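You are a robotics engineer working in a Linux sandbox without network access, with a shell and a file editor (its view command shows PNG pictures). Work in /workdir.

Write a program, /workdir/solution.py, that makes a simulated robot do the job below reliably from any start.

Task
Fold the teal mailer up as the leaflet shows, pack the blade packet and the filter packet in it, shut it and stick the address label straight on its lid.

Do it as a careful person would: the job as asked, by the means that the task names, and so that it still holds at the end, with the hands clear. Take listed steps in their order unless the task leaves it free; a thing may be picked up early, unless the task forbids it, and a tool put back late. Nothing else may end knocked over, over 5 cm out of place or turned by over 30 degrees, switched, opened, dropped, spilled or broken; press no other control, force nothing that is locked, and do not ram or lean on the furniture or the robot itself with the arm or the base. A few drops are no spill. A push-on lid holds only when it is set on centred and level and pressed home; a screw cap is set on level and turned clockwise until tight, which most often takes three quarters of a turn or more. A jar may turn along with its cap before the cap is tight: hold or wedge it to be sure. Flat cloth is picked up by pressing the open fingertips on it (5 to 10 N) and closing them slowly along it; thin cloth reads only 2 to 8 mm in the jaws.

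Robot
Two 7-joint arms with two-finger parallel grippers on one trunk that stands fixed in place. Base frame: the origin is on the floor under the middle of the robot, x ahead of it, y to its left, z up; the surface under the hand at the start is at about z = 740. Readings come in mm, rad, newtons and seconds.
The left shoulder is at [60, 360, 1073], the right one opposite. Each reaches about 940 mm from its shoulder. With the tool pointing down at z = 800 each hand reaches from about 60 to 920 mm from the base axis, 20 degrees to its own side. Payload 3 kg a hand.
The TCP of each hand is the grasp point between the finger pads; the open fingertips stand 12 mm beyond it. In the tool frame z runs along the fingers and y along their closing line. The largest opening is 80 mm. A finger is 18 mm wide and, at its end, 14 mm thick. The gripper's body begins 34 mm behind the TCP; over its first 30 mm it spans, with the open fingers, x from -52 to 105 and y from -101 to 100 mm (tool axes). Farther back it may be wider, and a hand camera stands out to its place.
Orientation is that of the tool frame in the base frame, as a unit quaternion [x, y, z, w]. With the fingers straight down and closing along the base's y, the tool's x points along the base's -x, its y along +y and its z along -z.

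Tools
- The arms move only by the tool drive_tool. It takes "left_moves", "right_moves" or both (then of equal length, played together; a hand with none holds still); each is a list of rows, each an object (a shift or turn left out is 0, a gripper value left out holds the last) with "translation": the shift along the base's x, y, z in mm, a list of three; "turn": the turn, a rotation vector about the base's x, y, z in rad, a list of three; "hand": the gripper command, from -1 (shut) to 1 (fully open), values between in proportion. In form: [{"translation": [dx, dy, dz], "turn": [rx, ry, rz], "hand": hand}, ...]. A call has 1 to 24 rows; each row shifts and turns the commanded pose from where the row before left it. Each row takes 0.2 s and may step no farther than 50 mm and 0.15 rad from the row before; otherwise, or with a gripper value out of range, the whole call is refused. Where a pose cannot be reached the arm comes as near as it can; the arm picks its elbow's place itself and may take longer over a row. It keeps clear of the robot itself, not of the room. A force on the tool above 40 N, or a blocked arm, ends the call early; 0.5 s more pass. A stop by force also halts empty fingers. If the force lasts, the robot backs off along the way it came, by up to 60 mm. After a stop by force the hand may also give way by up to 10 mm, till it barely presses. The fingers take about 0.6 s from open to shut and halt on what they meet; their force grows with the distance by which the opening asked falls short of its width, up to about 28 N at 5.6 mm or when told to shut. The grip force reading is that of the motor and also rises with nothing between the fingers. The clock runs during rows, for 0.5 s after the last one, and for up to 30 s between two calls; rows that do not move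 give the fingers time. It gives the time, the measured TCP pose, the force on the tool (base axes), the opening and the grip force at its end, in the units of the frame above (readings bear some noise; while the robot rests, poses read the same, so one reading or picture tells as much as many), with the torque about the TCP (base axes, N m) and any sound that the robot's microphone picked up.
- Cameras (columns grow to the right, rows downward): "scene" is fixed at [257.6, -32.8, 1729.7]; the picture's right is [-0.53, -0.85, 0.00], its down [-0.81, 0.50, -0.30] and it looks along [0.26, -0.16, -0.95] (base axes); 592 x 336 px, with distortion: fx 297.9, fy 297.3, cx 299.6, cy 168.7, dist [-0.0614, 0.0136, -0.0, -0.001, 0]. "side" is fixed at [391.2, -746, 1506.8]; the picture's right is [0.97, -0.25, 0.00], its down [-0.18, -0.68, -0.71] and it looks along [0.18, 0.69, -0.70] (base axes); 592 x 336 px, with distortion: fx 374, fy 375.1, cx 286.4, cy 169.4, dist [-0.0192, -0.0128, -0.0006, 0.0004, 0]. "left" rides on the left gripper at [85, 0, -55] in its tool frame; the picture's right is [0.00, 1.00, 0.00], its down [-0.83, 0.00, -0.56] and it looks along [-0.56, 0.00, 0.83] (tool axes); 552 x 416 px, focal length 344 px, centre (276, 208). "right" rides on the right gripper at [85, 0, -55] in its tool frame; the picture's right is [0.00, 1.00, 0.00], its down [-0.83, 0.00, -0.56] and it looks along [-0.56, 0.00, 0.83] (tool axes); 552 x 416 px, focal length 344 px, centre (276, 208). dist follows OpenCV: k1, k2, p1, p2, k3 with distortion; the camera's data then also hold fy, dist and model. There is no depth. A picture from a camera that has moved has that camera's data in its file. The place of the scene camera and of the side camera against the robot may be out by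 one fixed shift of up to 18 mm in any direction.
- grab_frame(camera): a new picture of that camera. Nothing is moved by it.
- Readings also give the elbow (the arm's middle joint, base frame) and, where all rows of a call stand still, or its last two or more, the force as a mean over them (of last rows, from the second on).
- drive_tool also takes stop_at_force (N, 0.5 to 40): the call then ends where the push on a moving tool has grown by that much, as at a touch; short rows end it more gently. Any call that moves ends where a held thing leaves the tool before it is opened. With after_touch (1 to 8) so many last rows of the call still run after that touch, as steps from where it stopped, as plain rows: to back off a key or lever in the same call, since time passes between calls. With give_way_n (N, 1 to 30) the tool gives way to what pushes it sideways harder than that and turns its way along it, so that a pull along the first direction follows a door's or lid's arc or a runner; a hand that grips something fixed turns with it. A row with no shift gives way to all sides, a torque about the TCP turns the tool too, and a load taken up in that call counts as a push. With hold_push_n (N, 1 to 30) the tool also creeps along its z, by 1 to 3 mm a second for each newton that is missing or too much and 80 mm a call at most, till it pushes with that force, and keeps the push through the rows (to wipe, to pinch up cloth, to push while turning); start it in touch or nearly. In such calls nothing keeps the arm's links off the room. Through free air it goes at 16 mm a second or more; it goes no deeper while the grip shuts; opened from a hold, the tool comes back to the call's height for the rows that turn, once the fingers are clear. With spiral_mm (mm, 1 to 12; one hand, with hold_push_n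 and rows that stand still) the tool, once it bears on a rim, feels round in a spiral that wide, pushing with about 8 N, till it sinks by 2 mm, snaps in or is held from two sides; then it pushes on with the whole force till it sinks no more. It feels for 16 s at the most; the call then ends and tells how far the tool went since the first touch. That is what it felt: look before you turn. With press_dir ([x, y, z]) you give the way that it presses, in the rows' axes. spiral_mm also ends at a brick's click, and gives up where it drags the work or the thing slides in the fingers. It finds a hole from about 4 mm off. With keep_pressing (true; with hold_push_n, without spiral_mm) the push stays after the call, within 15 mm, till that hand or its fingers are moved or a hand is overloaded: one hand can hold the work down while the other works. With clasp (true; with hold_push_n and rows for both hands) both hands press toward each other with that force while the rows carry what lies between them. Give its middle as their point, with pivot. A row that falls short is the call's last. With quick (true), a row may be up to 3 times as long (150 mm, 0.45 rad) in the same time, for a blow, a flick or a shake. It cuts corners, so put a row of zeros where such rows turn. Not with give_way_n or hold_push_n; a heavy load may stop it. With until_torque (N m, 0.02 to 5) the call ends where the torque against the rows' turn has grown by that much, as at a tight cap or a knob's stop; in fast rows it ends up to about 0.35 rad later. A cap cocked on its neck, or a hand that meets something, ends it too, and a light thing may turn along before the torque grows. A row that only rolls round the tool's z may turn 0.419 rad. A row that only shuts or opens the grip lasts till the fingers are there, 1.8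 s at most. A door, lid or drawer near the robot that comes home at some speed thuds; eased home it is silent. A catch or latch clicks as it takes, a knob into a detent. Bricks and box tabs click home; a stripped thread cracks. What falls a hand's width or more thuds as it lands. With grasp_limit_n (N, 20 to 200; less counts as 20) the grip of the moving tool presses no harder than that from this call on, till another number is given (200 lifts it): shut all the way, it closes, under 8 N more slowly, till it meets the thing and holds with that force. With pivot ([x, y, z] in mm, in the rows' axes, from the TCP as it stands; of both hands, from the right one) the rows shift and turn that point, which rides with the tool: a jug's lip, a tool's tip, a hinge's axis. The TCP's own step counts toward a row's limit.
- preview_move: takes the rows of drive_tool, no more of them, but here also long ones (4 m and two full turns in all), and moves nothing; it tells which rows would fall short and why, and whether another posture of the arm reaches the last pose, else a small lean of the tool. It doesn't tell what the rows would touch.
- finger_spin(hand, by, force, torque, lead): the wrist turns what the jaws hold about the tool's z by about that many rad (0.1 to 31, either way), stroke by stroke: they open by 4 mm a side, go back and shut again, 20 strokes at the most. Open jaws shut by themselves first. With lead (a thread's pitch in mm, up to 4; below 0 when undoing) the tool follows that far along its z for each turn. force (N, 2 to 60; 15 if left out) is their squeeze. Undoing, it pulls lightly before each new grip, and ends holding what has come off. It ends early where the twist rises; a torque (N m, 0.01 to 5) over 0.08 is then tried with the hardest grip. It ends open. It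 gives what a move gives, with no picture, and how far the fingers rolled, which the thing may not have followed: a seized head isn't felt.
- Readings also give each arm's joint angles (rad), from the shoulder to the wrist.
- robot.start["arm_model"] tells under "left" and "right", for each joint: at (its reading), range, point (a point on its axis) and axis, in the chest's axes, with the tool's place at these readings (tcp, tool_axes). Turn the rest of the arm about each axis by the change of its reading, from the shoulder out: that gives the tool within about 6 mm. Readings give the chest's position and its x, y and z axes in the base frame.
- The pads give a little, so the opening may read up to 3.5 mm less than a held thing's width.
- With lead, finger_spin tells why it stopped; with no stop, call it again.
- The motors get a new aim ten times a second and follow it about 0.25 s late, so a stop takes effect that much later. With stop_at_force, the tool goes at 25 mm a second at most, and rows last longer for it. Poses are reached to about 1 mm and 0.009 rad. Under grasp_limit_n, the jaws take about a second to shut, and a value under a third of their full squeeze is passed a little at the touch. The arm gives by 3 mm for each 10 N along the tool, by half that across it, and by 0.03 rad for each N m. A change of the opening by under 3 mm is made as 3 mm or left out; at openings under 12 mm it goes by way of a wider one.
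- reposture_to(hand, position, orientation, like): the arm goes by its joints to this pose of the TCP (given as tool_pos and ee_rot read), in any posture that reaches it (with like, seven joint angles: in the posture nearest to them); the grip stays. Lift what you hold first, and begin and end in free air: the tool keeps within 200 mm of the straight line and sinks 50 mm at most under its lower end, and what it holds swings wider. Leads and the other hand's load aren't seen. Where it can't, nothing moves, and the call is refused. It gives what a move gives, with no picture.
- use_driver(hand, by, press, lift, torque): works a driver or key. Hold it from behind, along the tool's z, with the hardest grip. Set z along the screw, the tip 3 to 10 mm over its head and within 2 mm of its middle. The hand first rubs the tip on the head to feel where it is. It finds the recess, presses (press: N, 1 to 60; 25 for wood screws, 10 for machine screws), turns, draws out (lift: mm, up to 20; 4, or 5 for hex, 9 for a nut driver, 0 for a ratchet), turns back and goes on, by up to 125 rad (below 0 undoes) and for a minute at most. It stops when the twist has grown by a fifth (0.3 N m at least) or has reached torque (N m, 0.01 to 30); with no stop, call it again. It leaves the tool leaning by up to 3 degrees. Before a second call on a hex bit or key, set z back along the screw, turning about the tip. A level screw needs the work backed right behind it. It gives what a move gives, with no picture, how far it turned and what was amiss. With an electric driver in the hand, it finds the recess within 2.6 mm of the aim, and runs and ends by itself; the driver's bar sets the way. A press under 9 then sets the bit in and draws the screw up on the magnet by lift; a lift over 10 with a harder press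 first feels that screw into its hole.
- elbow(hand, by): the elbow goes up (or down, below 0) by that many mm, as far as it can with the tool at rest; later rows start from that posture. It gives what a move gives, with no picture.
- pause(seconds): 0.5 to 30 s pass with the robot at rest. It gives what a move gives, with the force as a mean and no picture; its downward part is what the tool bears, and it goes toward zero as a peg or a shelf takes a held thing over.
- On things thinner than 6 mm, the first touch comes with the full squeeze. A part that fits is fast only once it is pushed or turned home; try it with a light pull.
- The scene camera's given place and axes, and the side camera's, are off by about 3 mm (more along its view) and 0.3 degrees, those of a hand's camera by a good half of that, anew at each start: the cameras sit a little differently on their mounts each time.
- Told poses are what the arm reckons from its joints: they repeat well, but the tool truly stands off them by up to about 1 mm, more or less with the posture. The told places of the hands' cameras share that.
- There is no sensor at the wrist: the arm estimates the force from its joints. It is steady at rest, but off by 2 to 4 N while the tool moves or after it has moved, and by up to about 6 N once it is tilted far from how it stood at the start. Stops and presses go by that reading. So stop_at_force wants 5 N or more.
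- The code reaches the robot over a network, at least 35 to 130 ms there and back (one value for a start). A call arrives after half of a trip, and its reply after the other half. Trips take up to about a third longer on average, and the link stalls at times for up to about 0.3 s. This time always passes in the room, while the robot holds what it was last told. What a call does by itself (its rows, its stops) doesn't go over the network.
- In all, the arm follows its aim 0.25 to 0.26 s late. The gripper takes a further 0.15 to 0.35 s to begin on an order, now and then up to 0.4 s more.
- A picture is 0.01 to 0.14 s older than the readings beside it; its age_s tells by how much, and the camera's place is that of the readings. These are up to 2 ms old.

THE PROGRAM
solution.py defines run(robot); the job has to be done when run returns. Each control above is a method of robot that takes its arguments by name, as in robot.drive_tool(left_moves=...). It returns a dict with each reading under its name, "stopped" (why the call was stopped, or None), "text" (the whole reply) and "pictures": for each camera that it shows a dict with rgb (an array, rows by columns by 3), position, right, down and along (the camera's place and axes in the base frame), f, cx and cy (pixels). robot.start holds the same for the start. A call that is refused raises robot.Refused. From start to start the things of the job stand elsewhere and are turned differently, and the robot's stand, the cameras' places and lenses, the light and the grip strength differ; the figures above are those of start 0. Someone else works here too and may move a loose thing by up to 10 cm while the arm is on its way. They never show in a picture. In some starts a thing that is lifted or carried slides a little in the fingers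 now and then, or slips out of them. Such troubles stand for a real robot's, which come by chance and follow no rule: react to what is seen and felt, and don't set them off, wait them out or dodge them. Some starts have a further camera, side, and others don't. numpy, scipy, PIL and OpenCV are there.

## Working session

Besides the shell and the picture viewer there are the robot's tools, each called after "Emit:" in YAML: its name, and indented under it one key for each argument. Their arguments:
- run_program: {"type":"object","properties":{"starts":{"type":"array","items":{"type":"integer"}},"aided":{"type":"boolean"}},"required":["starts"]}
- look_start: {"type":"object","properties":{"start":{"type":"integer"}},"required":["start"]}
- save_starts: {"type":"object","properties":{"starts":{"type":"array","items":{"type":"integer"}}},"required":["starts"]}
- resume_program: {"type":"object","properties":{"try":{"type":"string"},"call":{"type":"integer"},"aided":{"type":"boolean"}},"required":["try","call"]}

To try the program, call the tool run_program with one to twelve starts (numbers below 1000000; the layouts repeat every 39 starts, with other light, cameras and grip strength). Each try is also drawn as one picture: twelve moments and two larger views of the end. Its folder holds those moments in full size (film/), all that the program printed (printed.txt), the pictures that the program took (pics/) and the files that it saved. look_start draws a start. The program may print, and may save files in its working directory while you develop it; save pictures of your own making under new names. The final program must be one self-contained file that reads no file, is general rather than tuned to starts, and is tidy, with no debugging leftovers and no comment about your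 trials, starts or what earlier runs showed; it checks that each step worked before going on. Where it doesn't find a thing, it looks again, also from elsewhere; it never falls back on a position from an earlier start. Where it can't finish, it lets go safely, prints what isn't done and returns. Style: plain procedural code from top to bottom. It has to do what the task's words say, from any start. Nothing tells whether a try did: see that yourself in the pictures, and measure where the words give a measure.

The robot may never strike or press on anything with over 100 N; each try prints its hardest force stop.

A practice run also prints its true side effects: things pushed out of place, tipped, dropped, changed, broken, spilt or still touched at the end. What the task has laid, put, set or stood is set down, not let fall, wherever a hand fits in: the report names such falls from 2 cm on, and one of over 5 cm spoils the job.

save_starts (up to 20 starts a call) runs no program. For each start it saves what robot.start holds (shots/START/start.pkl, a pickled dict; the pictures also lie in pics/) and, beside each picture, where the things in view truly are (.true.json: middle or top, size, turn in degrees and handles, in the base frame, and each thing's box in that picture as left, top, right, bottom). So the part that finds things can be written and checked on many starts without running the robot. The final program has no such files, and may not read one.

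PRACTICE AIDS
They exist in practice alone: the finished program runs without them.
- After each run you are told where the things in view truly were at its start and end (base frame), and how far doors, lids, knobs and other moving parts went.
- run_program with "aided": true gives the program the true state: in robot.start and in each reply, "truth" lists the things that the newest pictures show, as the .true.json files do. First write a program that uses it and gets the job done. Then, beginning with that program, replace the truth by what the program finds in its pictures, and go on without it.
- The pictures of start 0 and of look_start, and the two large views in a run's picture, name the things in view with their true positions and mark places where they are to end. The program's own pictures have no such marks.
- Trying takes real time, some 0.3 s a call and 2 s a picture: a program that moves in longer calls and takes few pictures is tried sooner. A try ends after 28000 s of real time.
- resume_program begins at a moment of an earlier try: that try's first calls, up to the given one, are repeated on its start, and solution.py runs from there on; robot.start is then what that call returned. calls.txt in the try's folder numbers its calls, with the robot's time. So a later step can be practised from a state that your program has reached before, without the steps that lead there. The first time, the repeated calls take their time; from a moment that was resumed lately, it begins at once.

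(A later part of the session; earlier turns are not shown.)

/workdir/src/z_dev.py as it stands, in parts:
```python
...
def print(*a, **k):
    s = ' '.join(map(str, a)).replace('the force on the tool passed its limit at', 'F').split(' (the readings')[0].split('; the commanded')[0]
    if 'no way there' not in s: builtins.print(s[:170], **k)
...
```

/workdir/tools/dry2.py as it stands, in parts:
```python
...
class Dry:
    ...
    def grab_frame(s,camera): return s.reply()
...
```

```bash
cd /workdir && sed -n 120,345p src/c_steps.py; cat tools/L; cat tools/mkres; cat src/z_dev.py | head -80
```

```text
    now_at(goal)
    move({hand: [shifted(hand, (side(hand) * 4, 0, 3)), shifted(hand, (side(hand) * 4, 0, 100))] for hand in HANDS})


def carry(hand, goal, lift=12, turn=0):
    """Lift the pinched mailer a little and set it down at the goal."""
    way = [shifted(hand, raised(lift))] + riding(hand, route(goal, turn), lift)
    move({hand: way}, step=15, turn=0.09, rest=2)
    now_at(goal)
    move({hand: shifted(hand, raised(-lift))}, step=6, rest=2)
    check_card(hand)


def turn_round(hand, panel, goal):
    """Turn the mailer end for end by its raised front wall or tuck flap."""
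    s = side(hand)
    spot = (-s * 40, -91) if panel == 'front' else (-s * 30, 247)
    lean, posture = (20, TURNING) if S['edge'] < 440 else (6, TURNING_FAR)
    slope = 90 - S['folds']['front'] if panel == 'front' else S['folds']['tuck'] - 90
    pinch(hand, on_panel(panel, S['folds'], spot), about_u(slope) * tool(180, lean, 0, s), posture, out=0)
    way = -OUTWARD[hand]
    carry(hand, goal, 20, way * ((goal[2] - S['pose']['mailer'][2]) * way % 360))
    let_go(hand)


def pinch_front(hand, u):
    s, fold = side(hand), S['folds']['front']
    p = on_panel('front', S['folds'], (s * u, -88))
    pinch(hand, p, about_u(90 - fold) * tool(0, 26, 0, s), PINCHING_WALL)


def pinch_tuck(hand, u, lean, posture):
    s, slope = side(hand), sum(S['folds'][name] for name in ('back', 'lid', 'tuck'))
    pinch(hand, on_panel('tuck', S['folds'], (s * u, 240)), about_u(slope - 90) * tool(0, lean, 0, s), posture)


def nearer_hand():
    return 'left' if S['lane'] > 0 else 'right'


def bring(x, y, yaw, within=(5, 12, 3)):
    """Have the mailer at this pose, by whatever handle it offers so far."""
    def miss():
        dx, dy, turn = vec(x, y, yaw) - S['pose']['mailer']
        return vec(dx, dy, wrap(turn))

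    aim = vec(x, y, yaw)
    for _ in range(6):
        before = np.abs(miss())
        if (before <= within).all():
            return
        handle = 'front' if S['folds']['front'] > 60 else 'tuck' if S['folds']['tuck'] > 60 else None
        if handle is None and caging_stretch(S['pose']['mailer']) > 693:
            draw_nearer()
        elif handle is None:
            push_flat(aim) if room_for_caging() else nudge_from_feeder()
        elif before[2] > 90:
            turn_round(nearer_hand(), handle, aim)
        else:
            pinch_front('left', 45) if handle == 'front' else pinch_tuck('left', 20, 20, PINCHING_TUCK)
            carry('left', aim)
            let_go('left')
        look()
        if max(*before, *np.abs(miss())) < 20:
            aim = aim + 0.7 * miss()
    if (np.abs(miss()) > within).any():
        raise Trouble('the mailer does not go where it is put')


# ---------------------------------------------------------------- folding

def bring_over_edge(panel, within=(3, 12, 3)):
    """Have the front wall or the tuck flap overhang the table's edge, and leave room before the robot's stand."""
    end = S['edge'] - min(26, S['edge'] - STAND - 82)
    bring(*((end + 110.3, S['lane'], -90) if panel == 'front' else (end + 267.7, S['lane'], 90)), within)


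def fold_at_edge(panel):
    """Fold the front wall or the tuck flap up from below, where it overhangs the table's edge."""
    bring_over_edge(panel)
    holder = nearer_hand()
    hand = OTHER[holder]
    e, hold, end, most = (-1, 28, -110.3, 137) if panel == 'front' else (1, 146.6, 267.7, 176)
    u, R = 32 * side(hand), tool(-90 * e, 44, 90 * e)
    low = R if S['edge'] > STAND + 125 else tool(-90 * e, 32, 90 * e)

    def under(fold):
        turned = low if fold < 10 else R
        return touching(panel, {panel: fold}, (u, end - e * np.interp(fold, (0, 25), (5, 11))), turned), turned

    def sweep(folds, step):
        move({hand: [at(*under(fold)) for fold in folds]}, step, rest=2)

    entry = under(0)[0] + (0, 4 * e, 0)
    arrive(hand, entry + low.apply([0, 0, -110]), low, 0, UNDER_EDGE)
    hold_down(holder, (12 * side(holder), hold), tool(90 * e, 42, -90 * e), 80, 24, HOLDING_FAR)
    S['hoped'] = {panel: 92, ('front ear', 1): -29, ('front ear', -1): -29} if panel == 'front' else {panel: 104}
    move({hand: at(entry, low)}, step=12)
    sweep(np.linspace(0, 60, 9), 8)
    sweep(np.linspace(60, most, 13), 10)
    if panel == 'front':
        sweep((145, 152, 159, 163), 2.5)
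    dwell(16)
    sweep(np.linspace(max(most, 150), 80 if panel == 'front' else 93, 11), 10)
    move({hand: [shifted(hand, (0, 25 * e, 10)), shifted(hand, (40 * side(hand), 40 * e, 120))],
          holder: [shifted(holder, raised(30)), shifted(holder, raised(120))]})
    look()


def fold_wing(hand):
    """Lift the lid by its tuck flap, get a finger under the wing, lay the lid down again and fold the wing."""
    bring_over_edge('tuck', (12, 14, 5))
    s, holder = side(hand), OTHER[hand]
    wing, R = ('wing', s), tool(180, 46, 0, s)

    def sweep(first, last, step):
        folds = np.linspace(first, last, 8)
        spots = [(s * 114, np.interp(fold, (40, 90), (180, 166))) for fold in folds]
        move({hand: [at(touching(wing, {wing: fold}, spot, R), R) for fold, spot in zip(folds, spots)]}, step)

    arrive(hand, vec(s * 190, 150, 140), tool(180, 30, 0, s), 0, HOOKING, out=20)
    pinch_tuck(holder, 20, 20, PINCHING_TUCK)
    flat = swung(holder, (0, 216.6, CARD / 2), about_u(8))
    move({holder: shifted(holder, raised(45)), hand: at(vec(s * 160, 180, 60), R)}, step=15)
    move({hand: [at(vec(s * 150, 180, 10), R), at(vec(s * 111, 180, 10), R)]}, step=12)
    move({holder: flat}, step=5)
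    press(holder, 14, keep=True)
    S['hoped'] = {wing: 93}
    sweep(45, 100, 12)
    sweep(100, 156, 12)
    dwell(12)
    sweep(156, 90, 15)
    move({hand: [shifted(hand, (s * 20, 0, 10)), shifted(hand, (s * 50, 0, 100))]})
    let_go(holder)
    look()


def fold_back_wall():
    """Tip the lid over the table's edge, then push it up into a tent, so the back wall folds and the lid lies back."""
    overhang = 35
    bring_over_edge('tuck', (30, 30, 10))
    pinch_tuck('left', 15, np.interp(S['edge'], (265, 415), (10, 22)), LIFTING_TUCK)
    carry('left', vec(S['edge'] + 112 + overhang, S['lane'], 90), 6)
    hold_down('right', (6 * side('right'), -27), tool(-90, 18, -175), 0, 25, HOLDING_BASE)
    level = about_u(-S['folds']['back'] - S['folds']['lid'])
    offset, R = level.apply(tip('left') - on_panel('lid', S['folds'], (0, 216.6))), level * attitude('left')

    def tent(back, slope, wrist):
        crease = on_panel('lid', {'back': back, 'lid': slope - back}, (0, 216.6))
        return at(crease + about_u(wrist).apply(offset), about_u(wrist) * R)

    def on_edge(back):
        a = np.radians(back)
        return -np.degrees(np.arctan2(58 * np.sin(a), 58 + overhang - 58 * np.cos(a)))

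    seesaw = [tent(back, on_edge(back), wrist) for back, wrist in ((4, -4), (8, -8), (12, -12), (16, -15), (20, -17))]
    S['hoped'] = {'back': 73, 'lid': -78}
    move({'left': tent(0, 0, 0)}, step=8)
    move_pressing({'left': seesaw}, 7, step=2)
    move({'left': [tent(30, -30, -20), tent(45, -30, -22), tent(60, -27, -24)]}, step=4, rest=1)
    move({'left': [tent(80, -21, -24), tent(100, -12, -22), tent(120, -3, -18), tent(139, 5, -14)]}, step=8)
    dwell(15)
    move({'left': [tent(120, 2, -10), tent(100, 0, -5), tent(80, 2, 0)]}, step=10, rest=2)
    let_go('left')
    move({'right': shifted('right', raised(110))}, step=25)
    look()


def bring_for_side(room):
    """Have the mailer near the middle, with so much room between its centre and the feeder."""
    x = min(550, S['edge'] + 235)
    bring(x, max(-40, feeder_reach(x - 70, x + 130) + 262, feeder_reach(x - 30, x + 45) + room), 90, (12, 15, 4))


def fold_back_ear(hand):
    s = side(hand)
    ear = ('back ear', s)

    def holding(fold, back=86):
        Rp, tp = panel_frames({'back': back, ear: fold})[ear]
        return tp + Rp @ vec(s * 114, 94, 0), pointing(Rp @ vec(-s * 0.2, -1, 0), Rp @ vec(s, 0, 0))

    start = S['folds'][ear]
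    (p, R), (leaning, _) = holding(start), holding(start, S['folds']['back'])
    arrive(hand, leaning + raised(80), R, 56, PINCHING_EAR)
    move({hand: [at(leaning, R), at(vec(*p[:2], leaning[2]), R, 14)]}, step=20, rest=3)
    move({hand: at(p, R, 0)}, rest=4)
    check_card(hand)
    S['hoped'][ear] = 78
    move({hand: [at(*holding(fold)) for fold in np.linspace(start, 135, 10)[1:]]}, rest=2)
    dwell(4)
    move({hand: [at(*holding(fold)) for fold in (120, 105, 90, 80)]})
    S['folds'][ear] = S['hoped'].pop(ear)
    grip(hand, 24)
    move({hand: shifted(hand, raised(70))})


def fold_front_ear(hand):
    s = side(hand)
    ear, R = ('front ear', s), tool(-90, 10, 0, s)
    folds = [-40] + list(range(-25, 141, 15)) + [152]
    way = [touching(ear, {'front': S['folds']['front'], ear: fold}, (s * 122, -87), R, 5 * (fold == -40))
           for fold in folds]
    move({hand: at(way[0] + raised(80), R, 0)})
    move({hand: at(way[0], R)}, step=25)
    S['hoped'][ear] = 85
    move({hand: [at(p, R) for p in way[1:]]}, step=12, rest=2)
    dwell(3)
    move({hand: [at(p, R) for p in way[-2:6:-1]] + [at(way[7] + (s * 4, 0, 70), R)]}, step=20)


def fold_ears(hand):
    bring_for_side(240)
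    s, holder = side(hand), OTHER[hand]
    pinch_front(holder, 56 if hand == 'left' else 52)
    press(holder, 10, keep=True)
    if S['folds']['back ear', s] < 55:
        fold_back_ear(hand)
    if S['folds']['front ear', s] < 55:
        fold_front_ear(hand)
    let_go(holder)
    look()


def pinch_back_upright(hand):
    s = side(hand)
#!/bin/bash
awk -v a=$2 -v b=$3 '$1>=a && $1<=b' /workdir/runs/$1/log.txt | sed 's/ q[-0-9.,]*//g' | cut -c1-${4:-190}
#!/usr/bin/env python
"""mkres RUN N: build a solution that goes on from the look recorded at call N of RUN"""
import sys,pickle,base64,zlib,subprocess; sys.path.insert(0,'/workdir/tools')
from recs import *
R=[r for r in recs(sys.argv[1]) if r['kind']=='mailer' and r['n']<=int(sys.argv[2])]; r=R[-1]; print('state of call',r['n'])
extra=sys.argv[3] if len(sys.argv)>3 else ''
open('/tmp/res.py','w').write(f'''
import base64, zlib
def survey(x):
    S.update(pickle.loads(zlib.decompress(base64.b64decode({base64.b64encode(zlib.compress(pickle.dumps(r['S'])))!r})))); S['pressing'] = set(); S.setdefault('latched', dict.fromkeys(HANDS, True)); D['n'] = {sys.argv[2]}
    S['reply'].setdefault('time', 0); S['lane0'] = S['lane']
def choose_lane(): return S['lane0']
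def out_of_lane(name): return True
{extra}
''')
subprocess.run(['/workdir/tools/mkdev','/tmp/res.py'])

# ================= development layer: logging, truth
import json, pickle, sys, traceback
D = {'truth': {}, 'now': {}, 'n': 0, 'rec': [], 'log': open('log.txt', 'w'), 'pics': []}
NAMES = {'front': 'front wall', 'back': 'back wall', 'lid': 'lid', 'tuck': 'tuck flap'}
for _s, _n in ((1, 'right'), (-1, 'left')):
    for _k, _v in {'front ear': 'front ear', 'back ear': 'back ear', 'outer': 'outer wall', 'top': 'wall top', 'inner': 'inner wall', 'wing': 'lid wing'}.items(): NAMES[_k, _s] = _n + ' ' + _v
THING = {'blade': 'blade packet', 'filter': 'filter packet', 'feeder': 'label feeder', 'label': 'address label'}
def short(k): return k[:2] if isinstance(k, str) else ''.join(w[0] for w in k[0].split()) + '-+'[k[1] > 0]
def fmt(folds): return ' '.join('%s=%.0f' % (short(k), v) for k, v in folds.items() if abs(v) > 2.5)
def true_folds(tr): return {k: tr['teal mailer ' + n]['now'] for k, n in NAMES.items() if 'teal mailer ' + n in tr}
MIDDLE = {'lid': (0, 164.3), 'front': (0, -82.8), 'back': (0, 83.2), 'tuck': (0, 242.2)}
for _s in (1, -1): MIDDLE.update({('front ear', _s): (_s * 108.6, -81.8), ('back ear', _s): (_s * 108.6, 81.7), ('outer', _s): (_s * 117.6, 0), ('top', _s): (_s * 149.9, 0), ('inner', _s): (_s * 181.7, 0), ('wing', _s): (_s * 98.2, 165.1)})
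def true_pose(tr):
    folds = {**true_folds(D['truth']), **true_folds(tr)}; fr = panel_frames(folds); P, Q = [], []
    for k, n in NAMES.items():
        t = tr.get('teal mailer ' + n)
        if t: P.append((fr[k][1] + fr[k][0] @ vec(*MIDDLE[k], 0))[:2]); Q.append(t['centre'][:2])
    if len(P) < 2: return None
    P, Q = np.array(P, float), np.array(Q, float); p, q = (P - P.mean(0)) @ (1, 1j), (Q - Q.mean(0)) @ (1, 1j)
    a = np.angle((q * p.conj()).sum()); c = Q.mean(0) @ (1, 1j) - np.exp(1j * a) * (P.mean(0) @ (1, 1j))
    return vec(c.real, c.imag, np.degrees(a))
def true_thing(name):
    t = D['truth'].get(THING[name]); return t and vec(*t['centre'][:2], t['yaw'])
import builtins
def log(*a): builtins.print(*a, file=D['log'], flush=True)
_call = call
def call(control, **k):
    st = [f for f in traceback.extract_stack() if f.name not in ('call', 'move', 'move_pressing', '<module>', 'run', 'ensure', '<listcomp>')]
    where = '/'.join('%s' % f.name for f in st[-2:]) + ':%d' % st[-1].lineno; D['n'] += 1
    try: r = _call(control, **k)
    except Trouble as t: log(D['n'], where, 'REFUSED', t); raise
    if 'truth' in r: D['now'] = {t['name']: t for t in r['truth']}; D['truth'].update(D['now'])
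    s = '%d %.0fs %s' % (D['n'], r['time'], where)
    for h in HANDS:
        if h + '_moves' in k or k.get('hand') == h or h in S['pressing']:
            p = to_frame(reading(h, 'tool_pos') + Rot.from_quat(reading(h, 'ee_rot')).apply(FINGERTIP))
            s += ' | %s(%.0f %.0f %.0f) F(%.0f %.0f %.0f) g%.1f' % (h[0], *p, *S['axes'].inv().apply(reading(h, 'ft_force')), reading(h, 'finger_gap'))
            s += ' q' + ','.join('%.1f' % x for x in reading(h, 'joint angles'))
    if 'truth' in r:
        tp = true_pose(D['now']); m = D['now'].get('teal mailer')
        if tp is not None: s += ' | box(%.0f %.0f) y%.0f' % (*to_frame(vec(*tp[:2], 740))[:2], tp[2]) + (' z%.0f t%d' % (m['centre'][2] - 740, m['tilt']) if m else '')
        s += ' | ' + fmt(true_folds(D['now']))
    ex = [l for l in r['text'].split('\n') if 'heard' in l or 'out of reach' in l]
    log(s, r['stopped'] or '', *ex)
    if r['stopped'] and 'stop_at_force' not in k or any('reach' in l for l in ex): print('   !', D['n'], where, (r['stopped'] or '')[:60], ' '.join(ex)[-110:])
    return r
_photograph = photograph
def photograph(hand):
    r = S['robot'].grab_frame(camera=hand); D['n'] += 1
    if 'truth' in r: D['now'].update({t['name']: t for t in r['truth']}); D['truth'].update(D['now'])
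    v = {**r['pictures'][hand], 'hand': hand, 'gap': float(reading(hand, 'finger_gap'))}; return {**v, 'balance': colour_balance(v)}
_in_reach = in_reach
def in_reach(*a):
    D['n'] += 1; return _in_reach(*a)
def state(): return pickle.loads(pickle.dumps({k: v for k, v in S.items() if k not in ('robot', 'reply', 'views', 'aim')}))
def record(kind, views, **more):
    pics = [{**v, 'rgb': cv2.imencode('.png', np.ascontiguousarray(v['rgb']))[1]} for v in views]
    with open('rec.pkl', 'ab') as f: pickle.dump({'kind': kind, 'n': D['n'], 'views': pics, 'truth': dict(D['truth']), 'now': dict(D['now']), 'S': state(), **more}, f)
def say(*a): print('%d %.0fs' % (D['n'], S['reply']['time']), *a); log('#', *a)
def off(p, t, period=360): return '' if t is None or p is None else 'e(%.0f %.0f %.0f)' % (*(p - t)[:2], wrap(p[2] - t[2], period))
REAL = {k: v for k, v in globals().items() if k.startswith('read_') or k in ('label_on_lid',)}
def read_blank(views): record('table', views); return REAL['read_blank'](views)
def read_clutter(views):
    REAL['read_clutter'](views); P = S['pose']
    say('edge %.0f' % S['edge'], np.round(P['mailer']), off(P['mailer'], true_pose(D['now'])), 'mount', *np.round(list(S['mount'].values()), 1))
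def read_mailer(views, reach, turn):
    record('mailer', views, reach=reach, turn=turn); old, hoped = S['pose']['mailer'], S['hoped']
    REAL['read_mailer'](views, reach, turn); p = S['pose']['mailer']; tf = true_folds(D['now']); F = S['folds']
    bad = ' '.join('%s:%.0f/%.0f' % (short(k), F[k], v) for k, v in tf.items() if abs(F[k] - v) > 7); tp = true_pose(D['now'])
    e = off(p, tp) if tp is not None and np.abs(wrap(p - tp)).max() > 2.5 else ''
    (say if (tp is not None and np.abs(wrap(p - tp)).max() > 5) or S['match'] < 0.55 or any(abs(F[k] - v) > 16 for k, v in tf.items()) else lambda *a: log('#', *a))(traceback.extract_stack()[-5].name[:12], '(%.0f %.0f %.0f)' % tuple(p), e, '' if S['match'] > 0.75 else 'm%.2f' % S['match'], fmt({k: v for k, v in F.items() if abs(v - D.get('shown', {}).get(k, 0)) > 9}), bad)
    D['shown'] = dict(F)
def read_packet(name, views, guess, reach):
    record('packet', views, name=name, guess=guess, reach=reach)
    try: REAL['read_packet'](name, views, guess, reach)
    except Trouble: say(name, 'unseen m%.2f' % S['match']); raise
    p, t = S['pose'][name], true_thing(name); log('#', name, np.round(p), off(p, t, 180), '%.2f' % S['match'])
    if t is not None and np.abs(wrap(p - t, 180)).max() > 8 or S['match'] < 0.7 or np.abs(p - guess)[:2].max() > 10 and reach < 200: say(name, np.round(p), off(p, t, 180), 'm%.2f' % S['match'])
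def read_label(views, feeder):
```

```bash
cd /workdir && cat src/a_base.py; ls runs/090_start911/pics | tr '\n' ' '; sed -n 120,200p runs/090_start911/calls.txt | tr '\n' ';'
```

```text
"""Fold the teal mailer, pack the two packets in it, shut it and stick the address label on its lid.

Lengths are in mm and angles in degrees. The steps are written in a work frame that lies on the table under
the thing at hand. For the mailer, u runs along the middle of its base and v towards its lid; s is +1 or -1
for the side at +u or -u. A pose on the table is (x, y, yaw) in the robot's base frame.
"""
from functools import partial
from itertools import product

import cv2
import numpy as np
from scipy.spatial.distance import cdist
from scipy.spatial.transform import Rotation as Rot

TABLE = 740.0
SHOULDER = {'left': (60, 360, 1073), 'right': (60, -360, 1073)}
STAND = 165.0  # x of the front of the robot's own stand, whose top is level with the table
HANDS = ('left', 'right')
OTHER = {'left': 'right', 'right': 'left'}
OUTWARD = {'left': 1, 'right': -1}
FINGERTIP = np.array([0.0, 0.0, 12.0])
CAMERA_PLACE = np.array([85.0, 0.0, -55.0])
CARD = 3.0
PACKETS = {'blade': (110, 34), 'filter': (62, 42)}

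# Arm postures (joint angles, alike for both arms) that leave room for the other arm.
SURVEYING = [-0.3, 0.0, 0.5, 2.0, 1.0, 0.8, 1.2]
LOOKING = [-0.6, 0.0, 0.9, 2.2, 0.1, 0.9, -1.3]
CAGING = [-0.4, 0.7, 0.7, 2.0, -0.6, 0.7, -0.8]
NUDGING = [0.2, 0.9, 0.3, 1.5, -0.9, 1.0, -0.6]
UNDER_EDGE = [1.0, 0.5, -0.2, 2.2, -1.7, 0.4, -0.6]
HOLDING_FAR = [0.2, 1.1, 0.4, 1.2, 0.0, 1.5, 0.5]
TURNING = [0.3, 0.2, 0.3, 2.3, 0.5, 0.5, 1.7]
TURNING_FAR = [1.9, 1.0, -1.4, 2.0, 1.1, 1.2, 1.6]
HOOKING = [-0.4, 0.3, 0.5, 2.3, 0.7, 0.6, 1.1]
PINCHING_TUCK = [-0.6, 0.5, 1.0, 2.4, -0.3, 0.4, -1.0]
LIFTING_TUCK = [-0.8, 0.7, 1.3, 2.4, -1.2, 0.3, 0.0]
HOLDING_BASE = [-0.6, 0.7, 1.1, 2.0, -0.8, 1.0, -2.3]
PINCHING_WALL = [-0.7, 0.6, 1.1, 2.1, -0.2, 0.7, -1.3]
PINCHING_EAR = [-0.7, 0.3, 0.9, 2.4, 0.0, 0.5, -1.2]
ROLLING = [-0.8, 1.0, 1.0, 2.2, -0.6, 0.4, -2.6]
BEHIND_LID = [-0.1, 0.7, 0.8, 2.3, -2.2, 0.8, 0.8]
OVER_FEEDER = [0.0, 0.3, 0.0, 2.0, 0.0, 0.9, 0.3]
PRESSING_LABEL = [0.3, 0.9, 0.3, 1.3, 0.1, 1.4, -2.6]
PEELING = [0.0, 0.4, 0.1, 2.3, -2.1, 0.6, 0.9]
PEELING_FROM_OUTSIDE = [-0.4, 0.4, 0.2, 2.3, 2.1, 0.6, -1.1]
LAYING_TURNED = [0.3, 0.4, 0.1, 2.3, -2.1, 0.6, -2.2]

S = {}


class Trouble(Exception):
    """A step did not go as planned."""


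# ---------------------------------------------------------------- shapes

def vec(*values):
    return np.array(values, float)


def unit(v):
    return np.asarray(v, float) / np.linalg.norm(v)


def about(axis, degrees):
    return Rot.from_rotvec(np.radians(degrees) * np.asarray(axis, float))


def about_u(degrees):
    return about((1, 0, 0), degrees)


def about_z(degrees):
    return about((0, 0, 1), degrees)


def wrap(degrees, period=360):
    return (degrees + period / 2) % period - period / 2


def rectangle(u0, u1, v0, v1):
    return [(u0, v0), (u1, v0), (u1, v1), (u0, v1)]


def placed(pose, points):
    return about_z(pose[2]).apply(np.c_[points, np.zeros(len(points))])[:, :2] + pose[:2]


def mailer_panels():
    """Each panel of the flat blank: its parent, a point of its crease, the crease's axis and its outline."""
    tuck = [(72, 216.6), (72, 247), (69.5, 257), (62.5, 264.8), (52, 267.7)]
    notch = [(10.5, -110.3), (7.4, -102.9), (0, -99.8), (-7.4, -102.9), (-10.5, -110.3)]
    panels = {
        'base': (None, None, None, rectangle(-88.2, 88.2, -54, 54)),
        'front': ('base', (0, -54), (-1, 0), [(-85.5, -110.3), (-85.5, -54), (85.5, -54), (85.5, -110.3)] + notch),
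        'back': ('base', (0, 54), (1, 0), rectangle(-85.5, 85.5, 54, 112)),
        'lid': ('back', (0, 112), (1, 0), rectangle(-77.3, 77.3, 112, 216.6)),
        'tuck': ('lid', (0, 216.6), (1, 0), tuck + [(-u, v) for u, v in tuck[::-1]])}
    ear = [(85, 56.5), (132, 57), (135, 60), (135, 93), (110, 107), (85, 108.7)]
    wing = [(77, 115), (87, 116.7), (100.3, 125.3), (113.7, 139), (126, 158.7), (126, 192), (77, 208.7)]
    for s in (1, -1):
        for name, parent, crease, outline in (
                ('front ear', 'front', 85, [(u, -v) for u, v in ear]),
                ('back ear', 'back', 85, ear),
                ('outer', 'base', 88.2, rectangle(88.2, 147, -54.5, 54.5)),
                ('top', ('outer', s), 146.3, rectangle(146.3, 153.1, -51, 51)),
                ('inner', ('top', s), 153.1, [(153.1, -51), (208.8, -47.5), (208.8, 47.5), (153.1, 51)]),
                ('wing', 'lid', 77, wing)):
            panels[name, s] = (parent, (s * crease, 0), (0, -s), [(s * u, v) for u, v in outline])
    return panels


PANELS = mailer_panels()
FOLDS = [name for name in PANELS if name != 'base']


def panel_frames(folds):
    """The rotation matrix and shift that take each panel's flat (u, v, 0) to its place under these folds."""
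    frames = {}
    for name, (parent, crease, axis, _) in PANELS.items():
        if parent is None:
            frames[name] = (np.eye(3), vec(0, 0, CARD / 2))
            continue
        R, t = frames[parent]
        fold = cv2.Rodrigues(np.radians(folds.get(name, 0)) * vec(*axis, 0))[0]
        point = vec(*crease, 0)
        frames[name] = (R @ fold, t + R @ (point - fold @ point))
    return frames


def on_panel(name, folds, spot, off=0):
    R, t = panel_frames(folds)[name]
    return t + R @ vec(*spot, off)


def finger_points(gap=0):
    """Points on the skin of the two fingers, from the middle of their tips, in tool axes."""
    points = []
    for back in np.arange(0, 37, 1.5):
        taper = max(0, back - 18)
        points += [(x * (9 + taper / 9), y * (14 + taper * 2 / 3 + gap / 2), -back)
                   for x in np.linspace(-1, 1, 7) for y in np.linspace(-1, 1, 9) if abs(x) == 1 or abs(y) == 1]
    return np.array(points)


def touching(name, folds, spot, R, gap=0):
    """Where the shut fingertips stand when they just touch a panel's outer face over this spot."""
    Rp, tp = panel_frames(folds)[name]
    skin = R.apply(finger_points()) @ Rp + vec(*spot, 0)
    outline = np.array(PANELS[name][3], np.float32)
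    over = [cv2.pointPolygonTest(outline, (float(u), float(v)), False) >= 0 for u, v, _ in skin]
    return tp + Rp @ vec(*spot, -(CARD / 2 + gap + skin[over, 2].max()))


# ---------------------------------------------------------------- work frame and tool poses

def use_frame(pose):
    S['origin'], S['axes'] = vec(pose[0], pose[1], TABLE), about_z(pose[2])


def to_base(p):
    return S['origin'] + S['axes'].apply(p)


def to_frame(p):
    return S['axes'].inv().apply(p - S['origin'])


def side(hand):
    """The sign of u on this hand's side."""
    return OUTWARD[hand] * (1 if S['axes'].apply([1, 0, 0])[1] > 0 else -1)


def pointing(along, camera):
    """The tool's orientation from the direction of its fingers and the rough direction of its camera."""
    z = unit(along)
    x = unit(camera - z * np.dot(camera, z))
    return Rot.from_matrix(np.c_[x, np.cross(z, x), z])


def tool(camera, lean=0, towards=0, s=1):
    """A tool that points down with its camera at one azimuth and leans towards another; s = -1 mirrors it."""
    if s < 0:
        camera, towards = 180 - camera, 180 - towards
    upright = pointing((0, 0, -1), about_z(camera).apply([1, 0, 0]))
    return about(about_z(towards).apply([0, 1, 0]), lean) * upright


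def at(p, R, gap=None):
    """The waypoint that puts the fingertips at p of the work frame, with that opening."""
    R = S['axes'] * R
    return to_base(p) - R.apply(FINGERTIP), R, gap


def tip(hand):
    p, R = S['aim'][hand]
    return to_frame(p + R.apply(FINGERTIP))


def attitude(hand):
    return S['axes'].inv() * S['aim'][hand][1]


def shifted(hand, step=(0, 0, 0), gap=None):
    return at(tip(hand) + step, attitude(hand), gap)


def swung(hand, pivot, turn):
    return at(vec(*pivot) + turn.apply(tip(hand) - pivot), turn * attitude(hand))


def raised(height):
    return vec(0, 0, height)


# ---------------------------------------------------------------- motion

def from_any(places, attempt):
    """Make an attempt from each of these places in turn, until one succeeds."""
    for place in places[:-1]:
        try:
            return attempt(place)
        except Trouble as trouble:
            print(f'Trying from elsewhere: {trouble}')
    return attempt(places[-1])


def tolerating(stop, step, *arguments, **options):
    """Do a step that may well end in this stop."""
    try:
        step(*arguments, **options)
    except Trouble as trouble:
        if stop not in str(trouble):
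            raise


def call(control, **arguments):
    try:
        S['reply'] = getattr(S['robot'], control)(**arguments)
    except S['robot'].Refused as refusal:
        raise Trouble(f'{control} was refused: {refusal}')
    S['clicks'] += S['reply']['text'].partition('heard:')[2].count('click')
    return S['reply']


def reading(hand, name):
    return np.array(S['reply'][f'{hand}_{name}'], float)


def take_aim(hands):
    """Let the next rows start from where the hands are."""
    for hand in hands:
        S['aim'][hand] = (reading(hand, 'tool_pos'), Rot.from_quat(reading(hand, 'ee_rot')))


def rows_for(ways, step, turn):
    """Cut the hands' waypoints into rows, so that the hands pass their waypoints together."""
    rows = {hand: [] for hand in ways}
    poses = {hand: S['aim'][hand] for hand in ways}
    for i in range(max(map(len, ways.values()))):
        legs = {}
        for hand, way in ways.items():
            (p0, R0), (p1, R1, gap) = poses[hand], way[min(i, len(way) - 1)]
            legs[hand], poses[hand] = (p1 - p0, (R1 * R0.inv()).as_rotvec(), gap), (p1, R1)
        n = int(max(max(np.linalg.norm(dp) / step, np.linalg.norm(dr) / turn) for dp, dr, _ in legs.values())) + 1
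        for hand, (dp, dr, gap) in legs.items():
            row = {'translation': (dp / n).tolist(), 'turn': (dr / n).tolist()}
            if gap is not None:
                row['hand'] = float(np.clip(gap / 40 - 1, -1, 1))
            rows[hand] += [row] * n
    return rows, poses


def move(ways, step=40, turn=0.13, rest=0, **options):
    """Move each hand of `ways` through its waypoint or list of waypoints, and rest for some rows."""
    ways = {hand: way if isinstance(way, list) else [way] for hand, way in ways.items()}
    rows, ends = rows_for(ways, step, turn)
    rows = {f'{hand}_moves': own + [{}] * rest for hand, own in rows.items()}
    for first in range(0, max(map(len, rows.values())), 24):
        reply = call('drive_tool', **{key: own[first:first + 24] for key, own in rows.items()}, **options)
        if reply['stopped'] or 'out of reach' in reply['text']:
            take_aim(HANDS)
            raise Trouble(reply['stopped'] or 'a pose was out of reach')
    S['aim'].update(ends)
    for hand in ways:
        if 'hold_push_n' in options:
            S['pressing'].add(hand)
            take_aim([hand])
        elif hand in S['pressing'] and np.linalg.norm(reading(hand, 'ft_force')) < 6:
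            S['pressing'].discard(hand)
            take_aim([hand])


def move_pressing(ways, newtons, **options):
    move(ways, hold_push_n=newtons, press_dir=[0, 0, -1], **options)


def press(hand, newtons, rows=4, keep=False):
    move_pressing({hand: shifted(hand)}, newtons, rest=rows - 1, keep_pressing=keep)


def lower_onto(hand, waypoint):
    """Go towards the waypoint until the hand, or what it holds, bears on something."""
    tolerating('as was asked', move, {hand: waypoint}, stop_at_force=9)


def holds_packet():
    return reading('left', 'finger_gap') > 8 and reading('left', 'finger_force') > 10


def grip(hand, gap, rows=3, **options):
    move({hand: shifted(hand, gap=gap)}, rest=rows, **options)


def dwell(seconds):
    call('pause', seconds=seconds)


def rise(hands, height=200):
    low = {hand: shifted(hand, raised(height - tip(hand)[2])) for hand in hands if tip(hand)[2] < height - 20}
    if low:
        move(low, step=48)


def repose(hand, waypoint, posture):
    """Take a hand to a waypoint in free air, or to a place near it, with its arm in the given posture."""
    def attempt(step):
        return call('reposture_to', hand=hand, position=(waypoint[0] + step).tolist(),
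                    orientation=waypoint[1].as_quat().tolist(), like=posture)

    rise([hand])
    reply = from_any([(0, 0, 0), (20, 0, 0), (-20, 0, 0), (45, 0, 5), (0, 0, 35), (-45, 0, 5)], attempt)
    take_aim([hand])
    if reply['stopped']:
        raise Trouble(reply['stopped'])


def arrive(hand, p, R, gap, posture, out=60):
    """Come to p from high up and a little outside it, with the arm in the given posture."""
    repose(hand, at(vec(p[0] + side(hand) * out, p[1], max(200, p[2])), R), posture)
    move({hand: at(p, R, gap)}, step=48)


def let_go(hand, gap=40):
    grip(hand, gap)
    move({hand: shifted(hand, attitude(hand).apply([0, 0, -80]))})


def pinch(hand, p, R, posture, gap=44, out=60):
    """Come along the fingers and shut them on a panel at p."""
    arrive(hand, p + R.apply([0, 0, -85]), R, gap, posture, out)
    move({hand: at(p, R)}, step=20)
    grip(hand, 0, 4)
    check_card(hand)


def check_card(hand):
    if not 0.8 < reading(hand, 'finger_gap') < 6:
        raise Trouble('the card is not between the fingers')


def hold_down(hand, spot, R, gap, newtons, posture):
    """Press the fingertips on flat card and keep them pressing."""
    p = vec(*spot, CARD - R.apply(finger_points(gap))[:, 2].min())
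    arrive(hand, p + raised(90), R, gap, posture)
    move({hand: at(p + raised(22), R)}, step=25)
    move({hand: at(p + raised(2), R)}, step=4)
    press(hand, newtons, 6, keep=True)


def withdraw():
    """Set down what is held, open the hands a little and take them up, clear of the work."""
    take_aim(HANDS)
    laden = [hand for hand, load in zip(HANDS, (holds_packet(), S['label grip'])) if load]
    try:
        for hand in laden:
            lower_onto(hand, shifted(hand, raised(6 - tip(hand)[2])))
        low = sorted((hand for hand in HANDS if tip(hand)[2] < 180), key=lambda hand: -tip(hand)[2])
        for hand in low:
            gap = reading(hand, 'finger_gap')
            if gap > 0.8 or hand in laden:
                grip(hand, max(30, gap + 8))
        for hand in low:
            move({hand: shifted(hand, attitude(hand).apply([0, 0, -80]))}, step=20)
            rise([hand])
    except Trouble as trouble:
        print('While backing off:', trouble)
000_left.json 000_left.png 000_right.json 000_right.png 000_scene.json 000_scene.png 000_side.json 000_side.png 003_left.json 003_left.png 007_right.json 007_right.png 013_left.json 013_left.png 014_right.json 014_right.png 018_left.json 018_left.png 020_left.json 020_left.png 034_left.json 034_left.png 039_left.json 039_left.png 041_left.json 041_left.png 054_left.json 054_left.png 060_left.json 060_left.png 061_right.json 061_right.png 066_left.json 066_left.png 067_right.json 067_right.png 081_left.json 081_left.png 082_right.json 082_right.png 087_left.json 087_left.png 088_right.json 088_right.png 104_left.json 104_left.png 105_right.json 105_right.png 129_left.json 129_left.png 130_right.json 130_right.png 148_left.json 148_left.png 149_right.json 149_right.png 170_left.json 170_left.png 171_right.json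 171_right.png 194_left.json 194_left.png 195_right.json 195_right.png 199_left.json 199_left.png 200_right.json 200_right.png 224_left.json 224_left.png 225_right.json 225_right.png 229_left.json 229_left.png 230_right.json 230_right.png 244_left.json 244_left.png 245_right.json 245_right.png 264_left.json 264_left.png 265_right.json 265_right.png 270_left.json 270_left.png 271_right.json 271_right.png 294_left.json 294_left.png 295_right.json 295_right.png 300_left.json 300_left.png 301_right.json 301_right.png 314_left.json 314_left.png 315_right.json 315_right.png 339_left.json 339_left.png 340_right.json 340_right.png 344_left.json 344_left.png 345_right.json 345_right.png 359_left.json 359_left.png 360_right.json 360_right.png 382_left.json 382_left.png 383_right.json 383_right.png 120 247.2 s grab_frame;121 252.2 s reposture_to;122 254.2 s drive_tool;123 257.6 s reposture_to;124 258.9 s drive_tool;125 260.1 s drive_tool;126 261.9 s drive_tool;127 263.8 s drive_tool;128 266.4 s drive_tool;129 269.3 s drive_tool;130 273.1 s drive_tool;131 289.7 s pause;132 293.0 s drive_tool;133 295.2 s drive_tool;134 296.4 s drive_tool;135 299.9 s reposture_to;136 304.2 s reposture_to;137 306.5 s drive_tool;138 306.6 s grab_frame;139 306.8 s grab_frame;140 314.3 s reposture_to;141 315.8 s drive_tool;142 317.5 s reposture_to;143 318.8 s drive_tool;144 320.4 s drive_tool;145 322.4 s drive_tool;146 324.5 s drive_tool;147 326.9 s drive_tool;148 329.6 s drive_tool;149 331.0 s drive_tool;150 333.3 s drive_tool;151 335.1 s drive_tool;152 336.9 s drive_tool;153 338.3 s drive_tool;154 339.6 s drive_tool;155 341.2 s drive_tool;156 342.4 s drive_tool;157 346.2 s reposture_to;158 348.1 s reposture_to;159 350.3 s drive_tool;160 350.5 s grab_frame;161 350.6 s grab_frame;162 357.7 s reposture_to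;163 358.7 s reposture_to;164 360.3 s drive_tool;165 360.4 s grab_frame;166 360.6 s grab_frame;167 365.7 s reposture_to;168 367.3 s drive_tool;169 369.1 s reposture_to;170 370.4 s drive_tool;171 372.0 s drive_tool;172 374.0 s drive_tool;173 376.1 s drive_tool;174 378.5 s drive_tool;175 381.2 s drive_tool;176 382.6 s drive_tool;177 384.9 s drive_tool;178 386.7 s drive_tool;179 388.7 s drive_tool;180 390.2 s drive_tool;181 391.4 s drive_tool;182 393.0 s drive_tool;183 394.3 s drive_tool;184 398.0 s reposture_to;185 399.9 s reposture_to;186 402.2 s drive_tool;187 402.3 s grab_frame;188 402.4 s grab_frame;189 409.4 s reposture_to;190 410.4 s reposture_to;191 411.8 s drive_tool;192 411.9 s grab_frame;193 412.1 s grab_frame;194 414.9 s reposture_to;195 416.2 s drive_tool;196 417.9 s drive_tool;197 420.1 s drive_tool;198 421.8 s drive_tool;199 423.4 s drive_tool;200 425.3 s drive_tool;
```

```bash
cd /workdir && python -c "
from PIL import Image
d='runs/090_start911/'
ims=[Image.open(d+'pics/'+n+'.png') for n in ('148_left','149_right','170_left','171_right')]
W=Image.new('RGB',(1104,832))
for i,m in enumerate(ims): W.paste(m,((i%2)*552,(i//2)*416))
W.save('/tmp/v.png')"; grep -n "def look\b" -A32 src/b_vision.py; grep -n "def read_mailer" -A50 src/b_vision.py
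```

```text
146:def look():
147-    """Photograph the mailer from both sides and bring its pose and folds up to date."""
148-    def attempt(place):
149-        x, y, reach, turn = place
150-        read_mailer(views_from_both_sides(x, y), reach, turn)
151-
152-    use_frame(S['pose']['mailer'])
153-    x, y, _ = to_base((0, 45 if (S['folds'] | S['hoped'])['lid'] < 45 else 0, 0))
154-    half_turn = 85 if S['folds']['lid'] > 60 else 180
155-    from_any([(x, y, 120, 40), (x + 30, y, 200, half_turn), (S['edge'] + 190, S['lane'], 300, half_turn)], attempt)
156-    use_frame(S['pose']['mailer'])
157-
158-
159-def look_for_packet(name):
160-    """Find a packet in the last look at the mailer, or else from above."""
161-    def attempt(place):
162-        views = S['views'] if place is None else [view_from_above('left', *place)]
163-        read_packet(name, views, S['pose'][name], 60 if place is None else 330)
164-
165-    x, y = min(S['edge'] + 200, 620), S['pose'][name][1]
166-    from_any([None, (x, max(y, 60)), (x - 70, max(y - 150, 20)), (x + 30, max(y + 150, 330))], attempt)
167-
168-
169-def check_still_there():
170-    before = S['pose']['mailer']
171-    read_mailer([photograph(hand) for hand in HANDS], 120, 30)
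172-    moved, S['pose']['mailer'] = S['pose']['mailer'] - before, before
173-    if np.linalg.norm(moved[:2]) > 9 or abs(wrap(moved[2])) > 4:
174-        raise Trouble('the mailer has been moved')
175-
176-
177-def look_at_label():
178-    def attempt(step):
92:def read_mailer(views, reach, turn):
93-    fit = fit_mailer(S['pose']['mailer'], S['folds'], S['hoped'], views, reach, turn)
94-    if fit is None:
95-        raise Trouble('the mailer is not to be seen')
96-    S['pose']['mailer'], S['hoped'] = fit[0], {}
97-    S['folds'].update(fit[1])
98-
99-
100-# ---------------------------------------------------------------- looking
101-
102-def photograph(hand):
103-    picture = S['robot'].grab_frame(camera=hand)['pictures'][hand]
104-    view = {**picture, 'hand': hand, 'gap': float(reading(hand, 'finger_gap'))}
105-    return {**view, 'balance': colour_balance(view)}
106-
107-
108-def stand_by(hand, x, y, out=240):
109-    """Take a hand up to its own side of this place, with its camera looking at it."""
110-    R = tool(OUTWARD[hand] * 90)
111-    repose(hand, (vec(np.clip(x, 430, 600), y + OUTWARD[hand] * out, TABLE + 322), R), LOOKING)
112-
113-
114-def views_from_both_sides(x, y):
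115-    rise(HANDS)
116-    for hand in HANDS:
117-        stand_by(hand, x, y)
118-    move({hand: shifted(hand, gap=80) for hand in HANDS}, rest=3)
119-    S['views'] = [photograph(hand) for hand in HANDS]
120-    return S['views']
121-
122-
123-def view_from_above(hand, x, y):
124-    use_frame((0, 0, 0))
125-    R = tool(-OUTWARD[hand] * 90, 34, OUTWARD[hand] * 90)
126-    repose(hand, at(vec(x, y, 440) + R.apply(FINGERTIP - CAMERA_PLACE), R), SURVEYING)
127-    grip(hand, 80)
128-    return photograph(hand)
129-
130-
131-def survey(x):
132-    left, right = (view_from_above(hand, x, OUTWARD[hand] * 370) for hand in HANDS)
133-    views = [left, right] + views_from_both_sides(x - 60, 0)
134-    read_blank(views)
135-    read_edge(views)
136-    S['pose']['feeder'] = find_feeder([right], vec(S['edge'] + 280, -350, -90), 180)
137-    try:
138-        read_label([right], S['pose']['feeder'])
139-    except Trouble:
140-        look_at_label()
141-    for name in PACKETS:
142-        read_packet(name, [left, views[2]], vec(S['edge'] + 240, 240, 0), 220)
```

View /tmp/v.png

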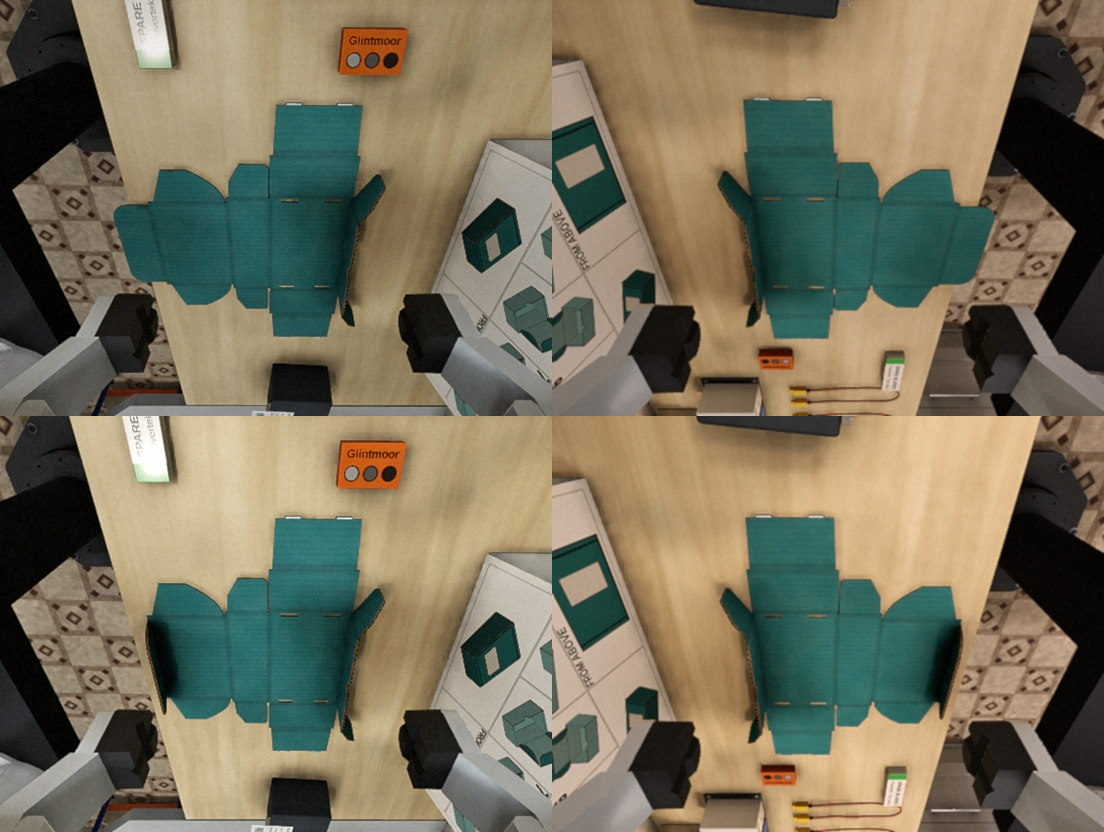

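```bash
cd /workdir && cat > solution.py <<'E'
import numpy as np
def run(robot):
    r = robot.start
    print({k: v for k, v in r.items() if k.endswith(('tool_pos','ee_rot','ft_force','finger_gap','joint angles','elbow'))}, r['stopped'])
    for c in ('left','right','side','scene'):
        g = robot.grab_frame(camera=c)
        if c in ('left', 'side'):
            for t in g.get('truth', []):
                if 'mailer' in t['name']: print(t['name'], t['centre'], t.get('now'), t.get('tilt'))
E
```

```text
(no output)
```

Emit:
resume_program:
  try: "090_start911"
  call: 151
  aided: true

```text
start 911: the program crashed; ended at 335 s after 1 calls; force stops 1, the hardest at 44 N; side effects: spares box flap is still touched; spares box right dust is still touched; spares box back is still touched; picture: runs/091_start911/film.png
truly, at the start (base frame, mm): teal mailer middle [528.0, -49.0, 741.0], turned -119.0 degrees; blade packet middle [746.0, 119.0, 748.0], turned 57.0 degrees; teal mailer inside top [532.0, -50.0, 743.0], turned -119.0 degrees; filter packet middle [526.0, 199.0, 748.0], turned 109.0 degrees; address label middle [556.0, -402.0, 815.0], turned -95.0 degrees; teal mailer left front ear middle [509.0, 86.0, 741.0], turned to -0.0 degrees (shut 90.0, open 0.0); teal mailer left inner wall middle [616.0, 110.0, 741.0], turned to 0.0 degrees (shut 90.0, open 0.0); teal mailer left wall top middle [601.0, 83.0, 741.0], turned to 0.0 degrees (shut 90.0, open 0.0); teal mailer left outer wall middle [585.0, 54.0, 741.0], turned to -0.0 degrees (shut 90.0, open 0.0); yellow charging plug middle [624.0, 331.0, 746.0], turned -90.0 degrees; teal mailer right inner wall middle [440.0, -207.0, 741.0], turned to 0.0 degrees (shut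 90.0, open 0.0); red charging lead middle [503.0, 355.0, 743.0]; teal mailer right wall top middle [456.0, -180.0, 741.0], turned to 0.0 degrees (shut 90.0, open 0.0); teal mailer left back ear middle [652.0, 7.0, 741.0], turned to 0.0 degrees (shut 90.0, open 0.0); teal mailer right outer wall middle [471.0, -151.0, 741.0], turned to -0.0 degrees (shut 90.0, open 0.0); teal mailer front wall middle [456.0, -8.0, 741.0], turned to 0.0 degrees (shut 90.0, open 0.0)
truly, at the end (base frame, mm): teal mailer middle [614.0, -58.0, 742.0], turned 89.0 degrees; blade packet middle [439.0, 257.0, 748.0], turned 90.0 degrees; teal mailer inside top [610.0, -58.0, 743.0], turned 89.0 degrees; filter packet middle [658.0, 217.0, 748.0], turned 0.0 degrees; address label middle [556.0, -402.0, 815.0], turned -95.0 degrees; teal mailer right lid wing middle [453.0, 20.0, 767.0], turned to 96.9 degrees (shut 90.0, open 0.0); teal mailer tuck flap middle [414.0, -54.0, 771.0], turned to 123.7 degrees (shut 90.0, open 0.0); teal mailer lid middle [450.0, -55.0, 746.0], turned to 5.0 degrees (shut 90.0, open 0.0); teal mailer left lid wing middle [448.0, -153.0, 746.0], turned to 0.4 degrees (shut 90.0, open 0.0); teal mailer right back ear middle [535.0, 52.0, 742.0], turned to 0.9 degrees (shut 90.0, open 0.0); teal mailer back wall middle [531.0, -56.0, 742.0], turned to 0.1 degrees (shut 90.0, open 0.0); teal mailer left back ear middle [531.0, -165.0, 742.0], turned to 1.1 degrees (shut 90.0, open 0.0); teal mailer right outer wall middle [616.0, 60.0, 742.0], turned to 0.0 degrees (shut 90.0, open 0.0); teal mailer right wall top middle [617.0, 92.0, 742.0], turned to 0.0 degrees (shut 90.0, open 0.0); teal mailer right inner wall middle [617.0, 124.0, 742.0], turned to 0.0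 degrees (shut 90.0, open 0.0); teal mailer left outer wall middle [612.0, -175.0, 742.0], turned to 0.1 degrees (shut 90.0, open 0.0)
truly, parts that move: teal mailer left front ear turns from 90 (shut) to 0 (open) degrees: -0 at the start, -58.9 to 0.1 on the way, -32.4 at the end; teal mailer left inner wall turns from 90 (shut) to 0 (open) degrees: 0 at the start, 0 to 0 on the way, -0 at the end; teal mailer left wall top turns from 90 (shut) to 0 (open) degrees: 0 at the start, 0 to 0 on the way, -0 at the end; teal mailer left outer wall turns from 90 (shut) to 0 (open) degrees: -0 at the start, -0.1 to 0.8 on the way, 0.1 at the end; teal mailer right inner wall turns from 90 (shut) to 0 (open) degrees: 0 at the start, 0 to 0 on the way, 0 at the end; teal mailer right wall top turns from 90 (shut) to 0 (open) degrees: 0 at the start, 0 to 0.1 on the way, 0 at the end; teal mailer left back ear turns from 90 (shut) to 0 (open) degrees: 0 at the start, 0 to 1.1 on the way, 1.1 at the end; teal mailer right outer wall turns from 90 (shut) to 0 (open) degrees: -0 at the start, -0 to 0.9 on the way, 0 at the end
{'left_tool_pos': [447.9, 33.9, 786.1], 'left_ee_rot': [-0.651, 0.653, -0.277, -0.271], 'left_ft_force': [1.9, 2.7, 0.1], 'left_finger_gap': 0.0, 'left_joint angles': [0.127, 0.508, 0.468, 2.335, 1.74, 0.463, 0.405], 'left_elbow': [271.9, 295.0, 1313.0], 'right_tool_pos': [420.3, -81.3, 779.4], 'right_ee_rot': [-0.61, 0.704, 0.344, -0.115], 'right_ft_force': [-2.3, -4.2, 0.3], 'right_finger_gap': 2.6, 'right_joint angles': [-0.459, 0.81, 0.867, 2.244, -0.024, 0.815, -1.026], 'right_elbow': [325.9, -421.0, 1252.1]} stopped in row 6 (left hand): the force on the tool passed its limit at 44 N (the readings are from after the stop); the commanded pose is now the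 measured one
teal mailer [614.0, -58.0, 742.0] None 0
Traceback (most recent call last):
  File "solution.py", line 9, in run
    if 'mailer' in t['name']: print(t['name'], t['centre'], t.get('now'), t.get('tilt'))
                                               ~^^^^^^^^^^
KeyError: 'centre'
```

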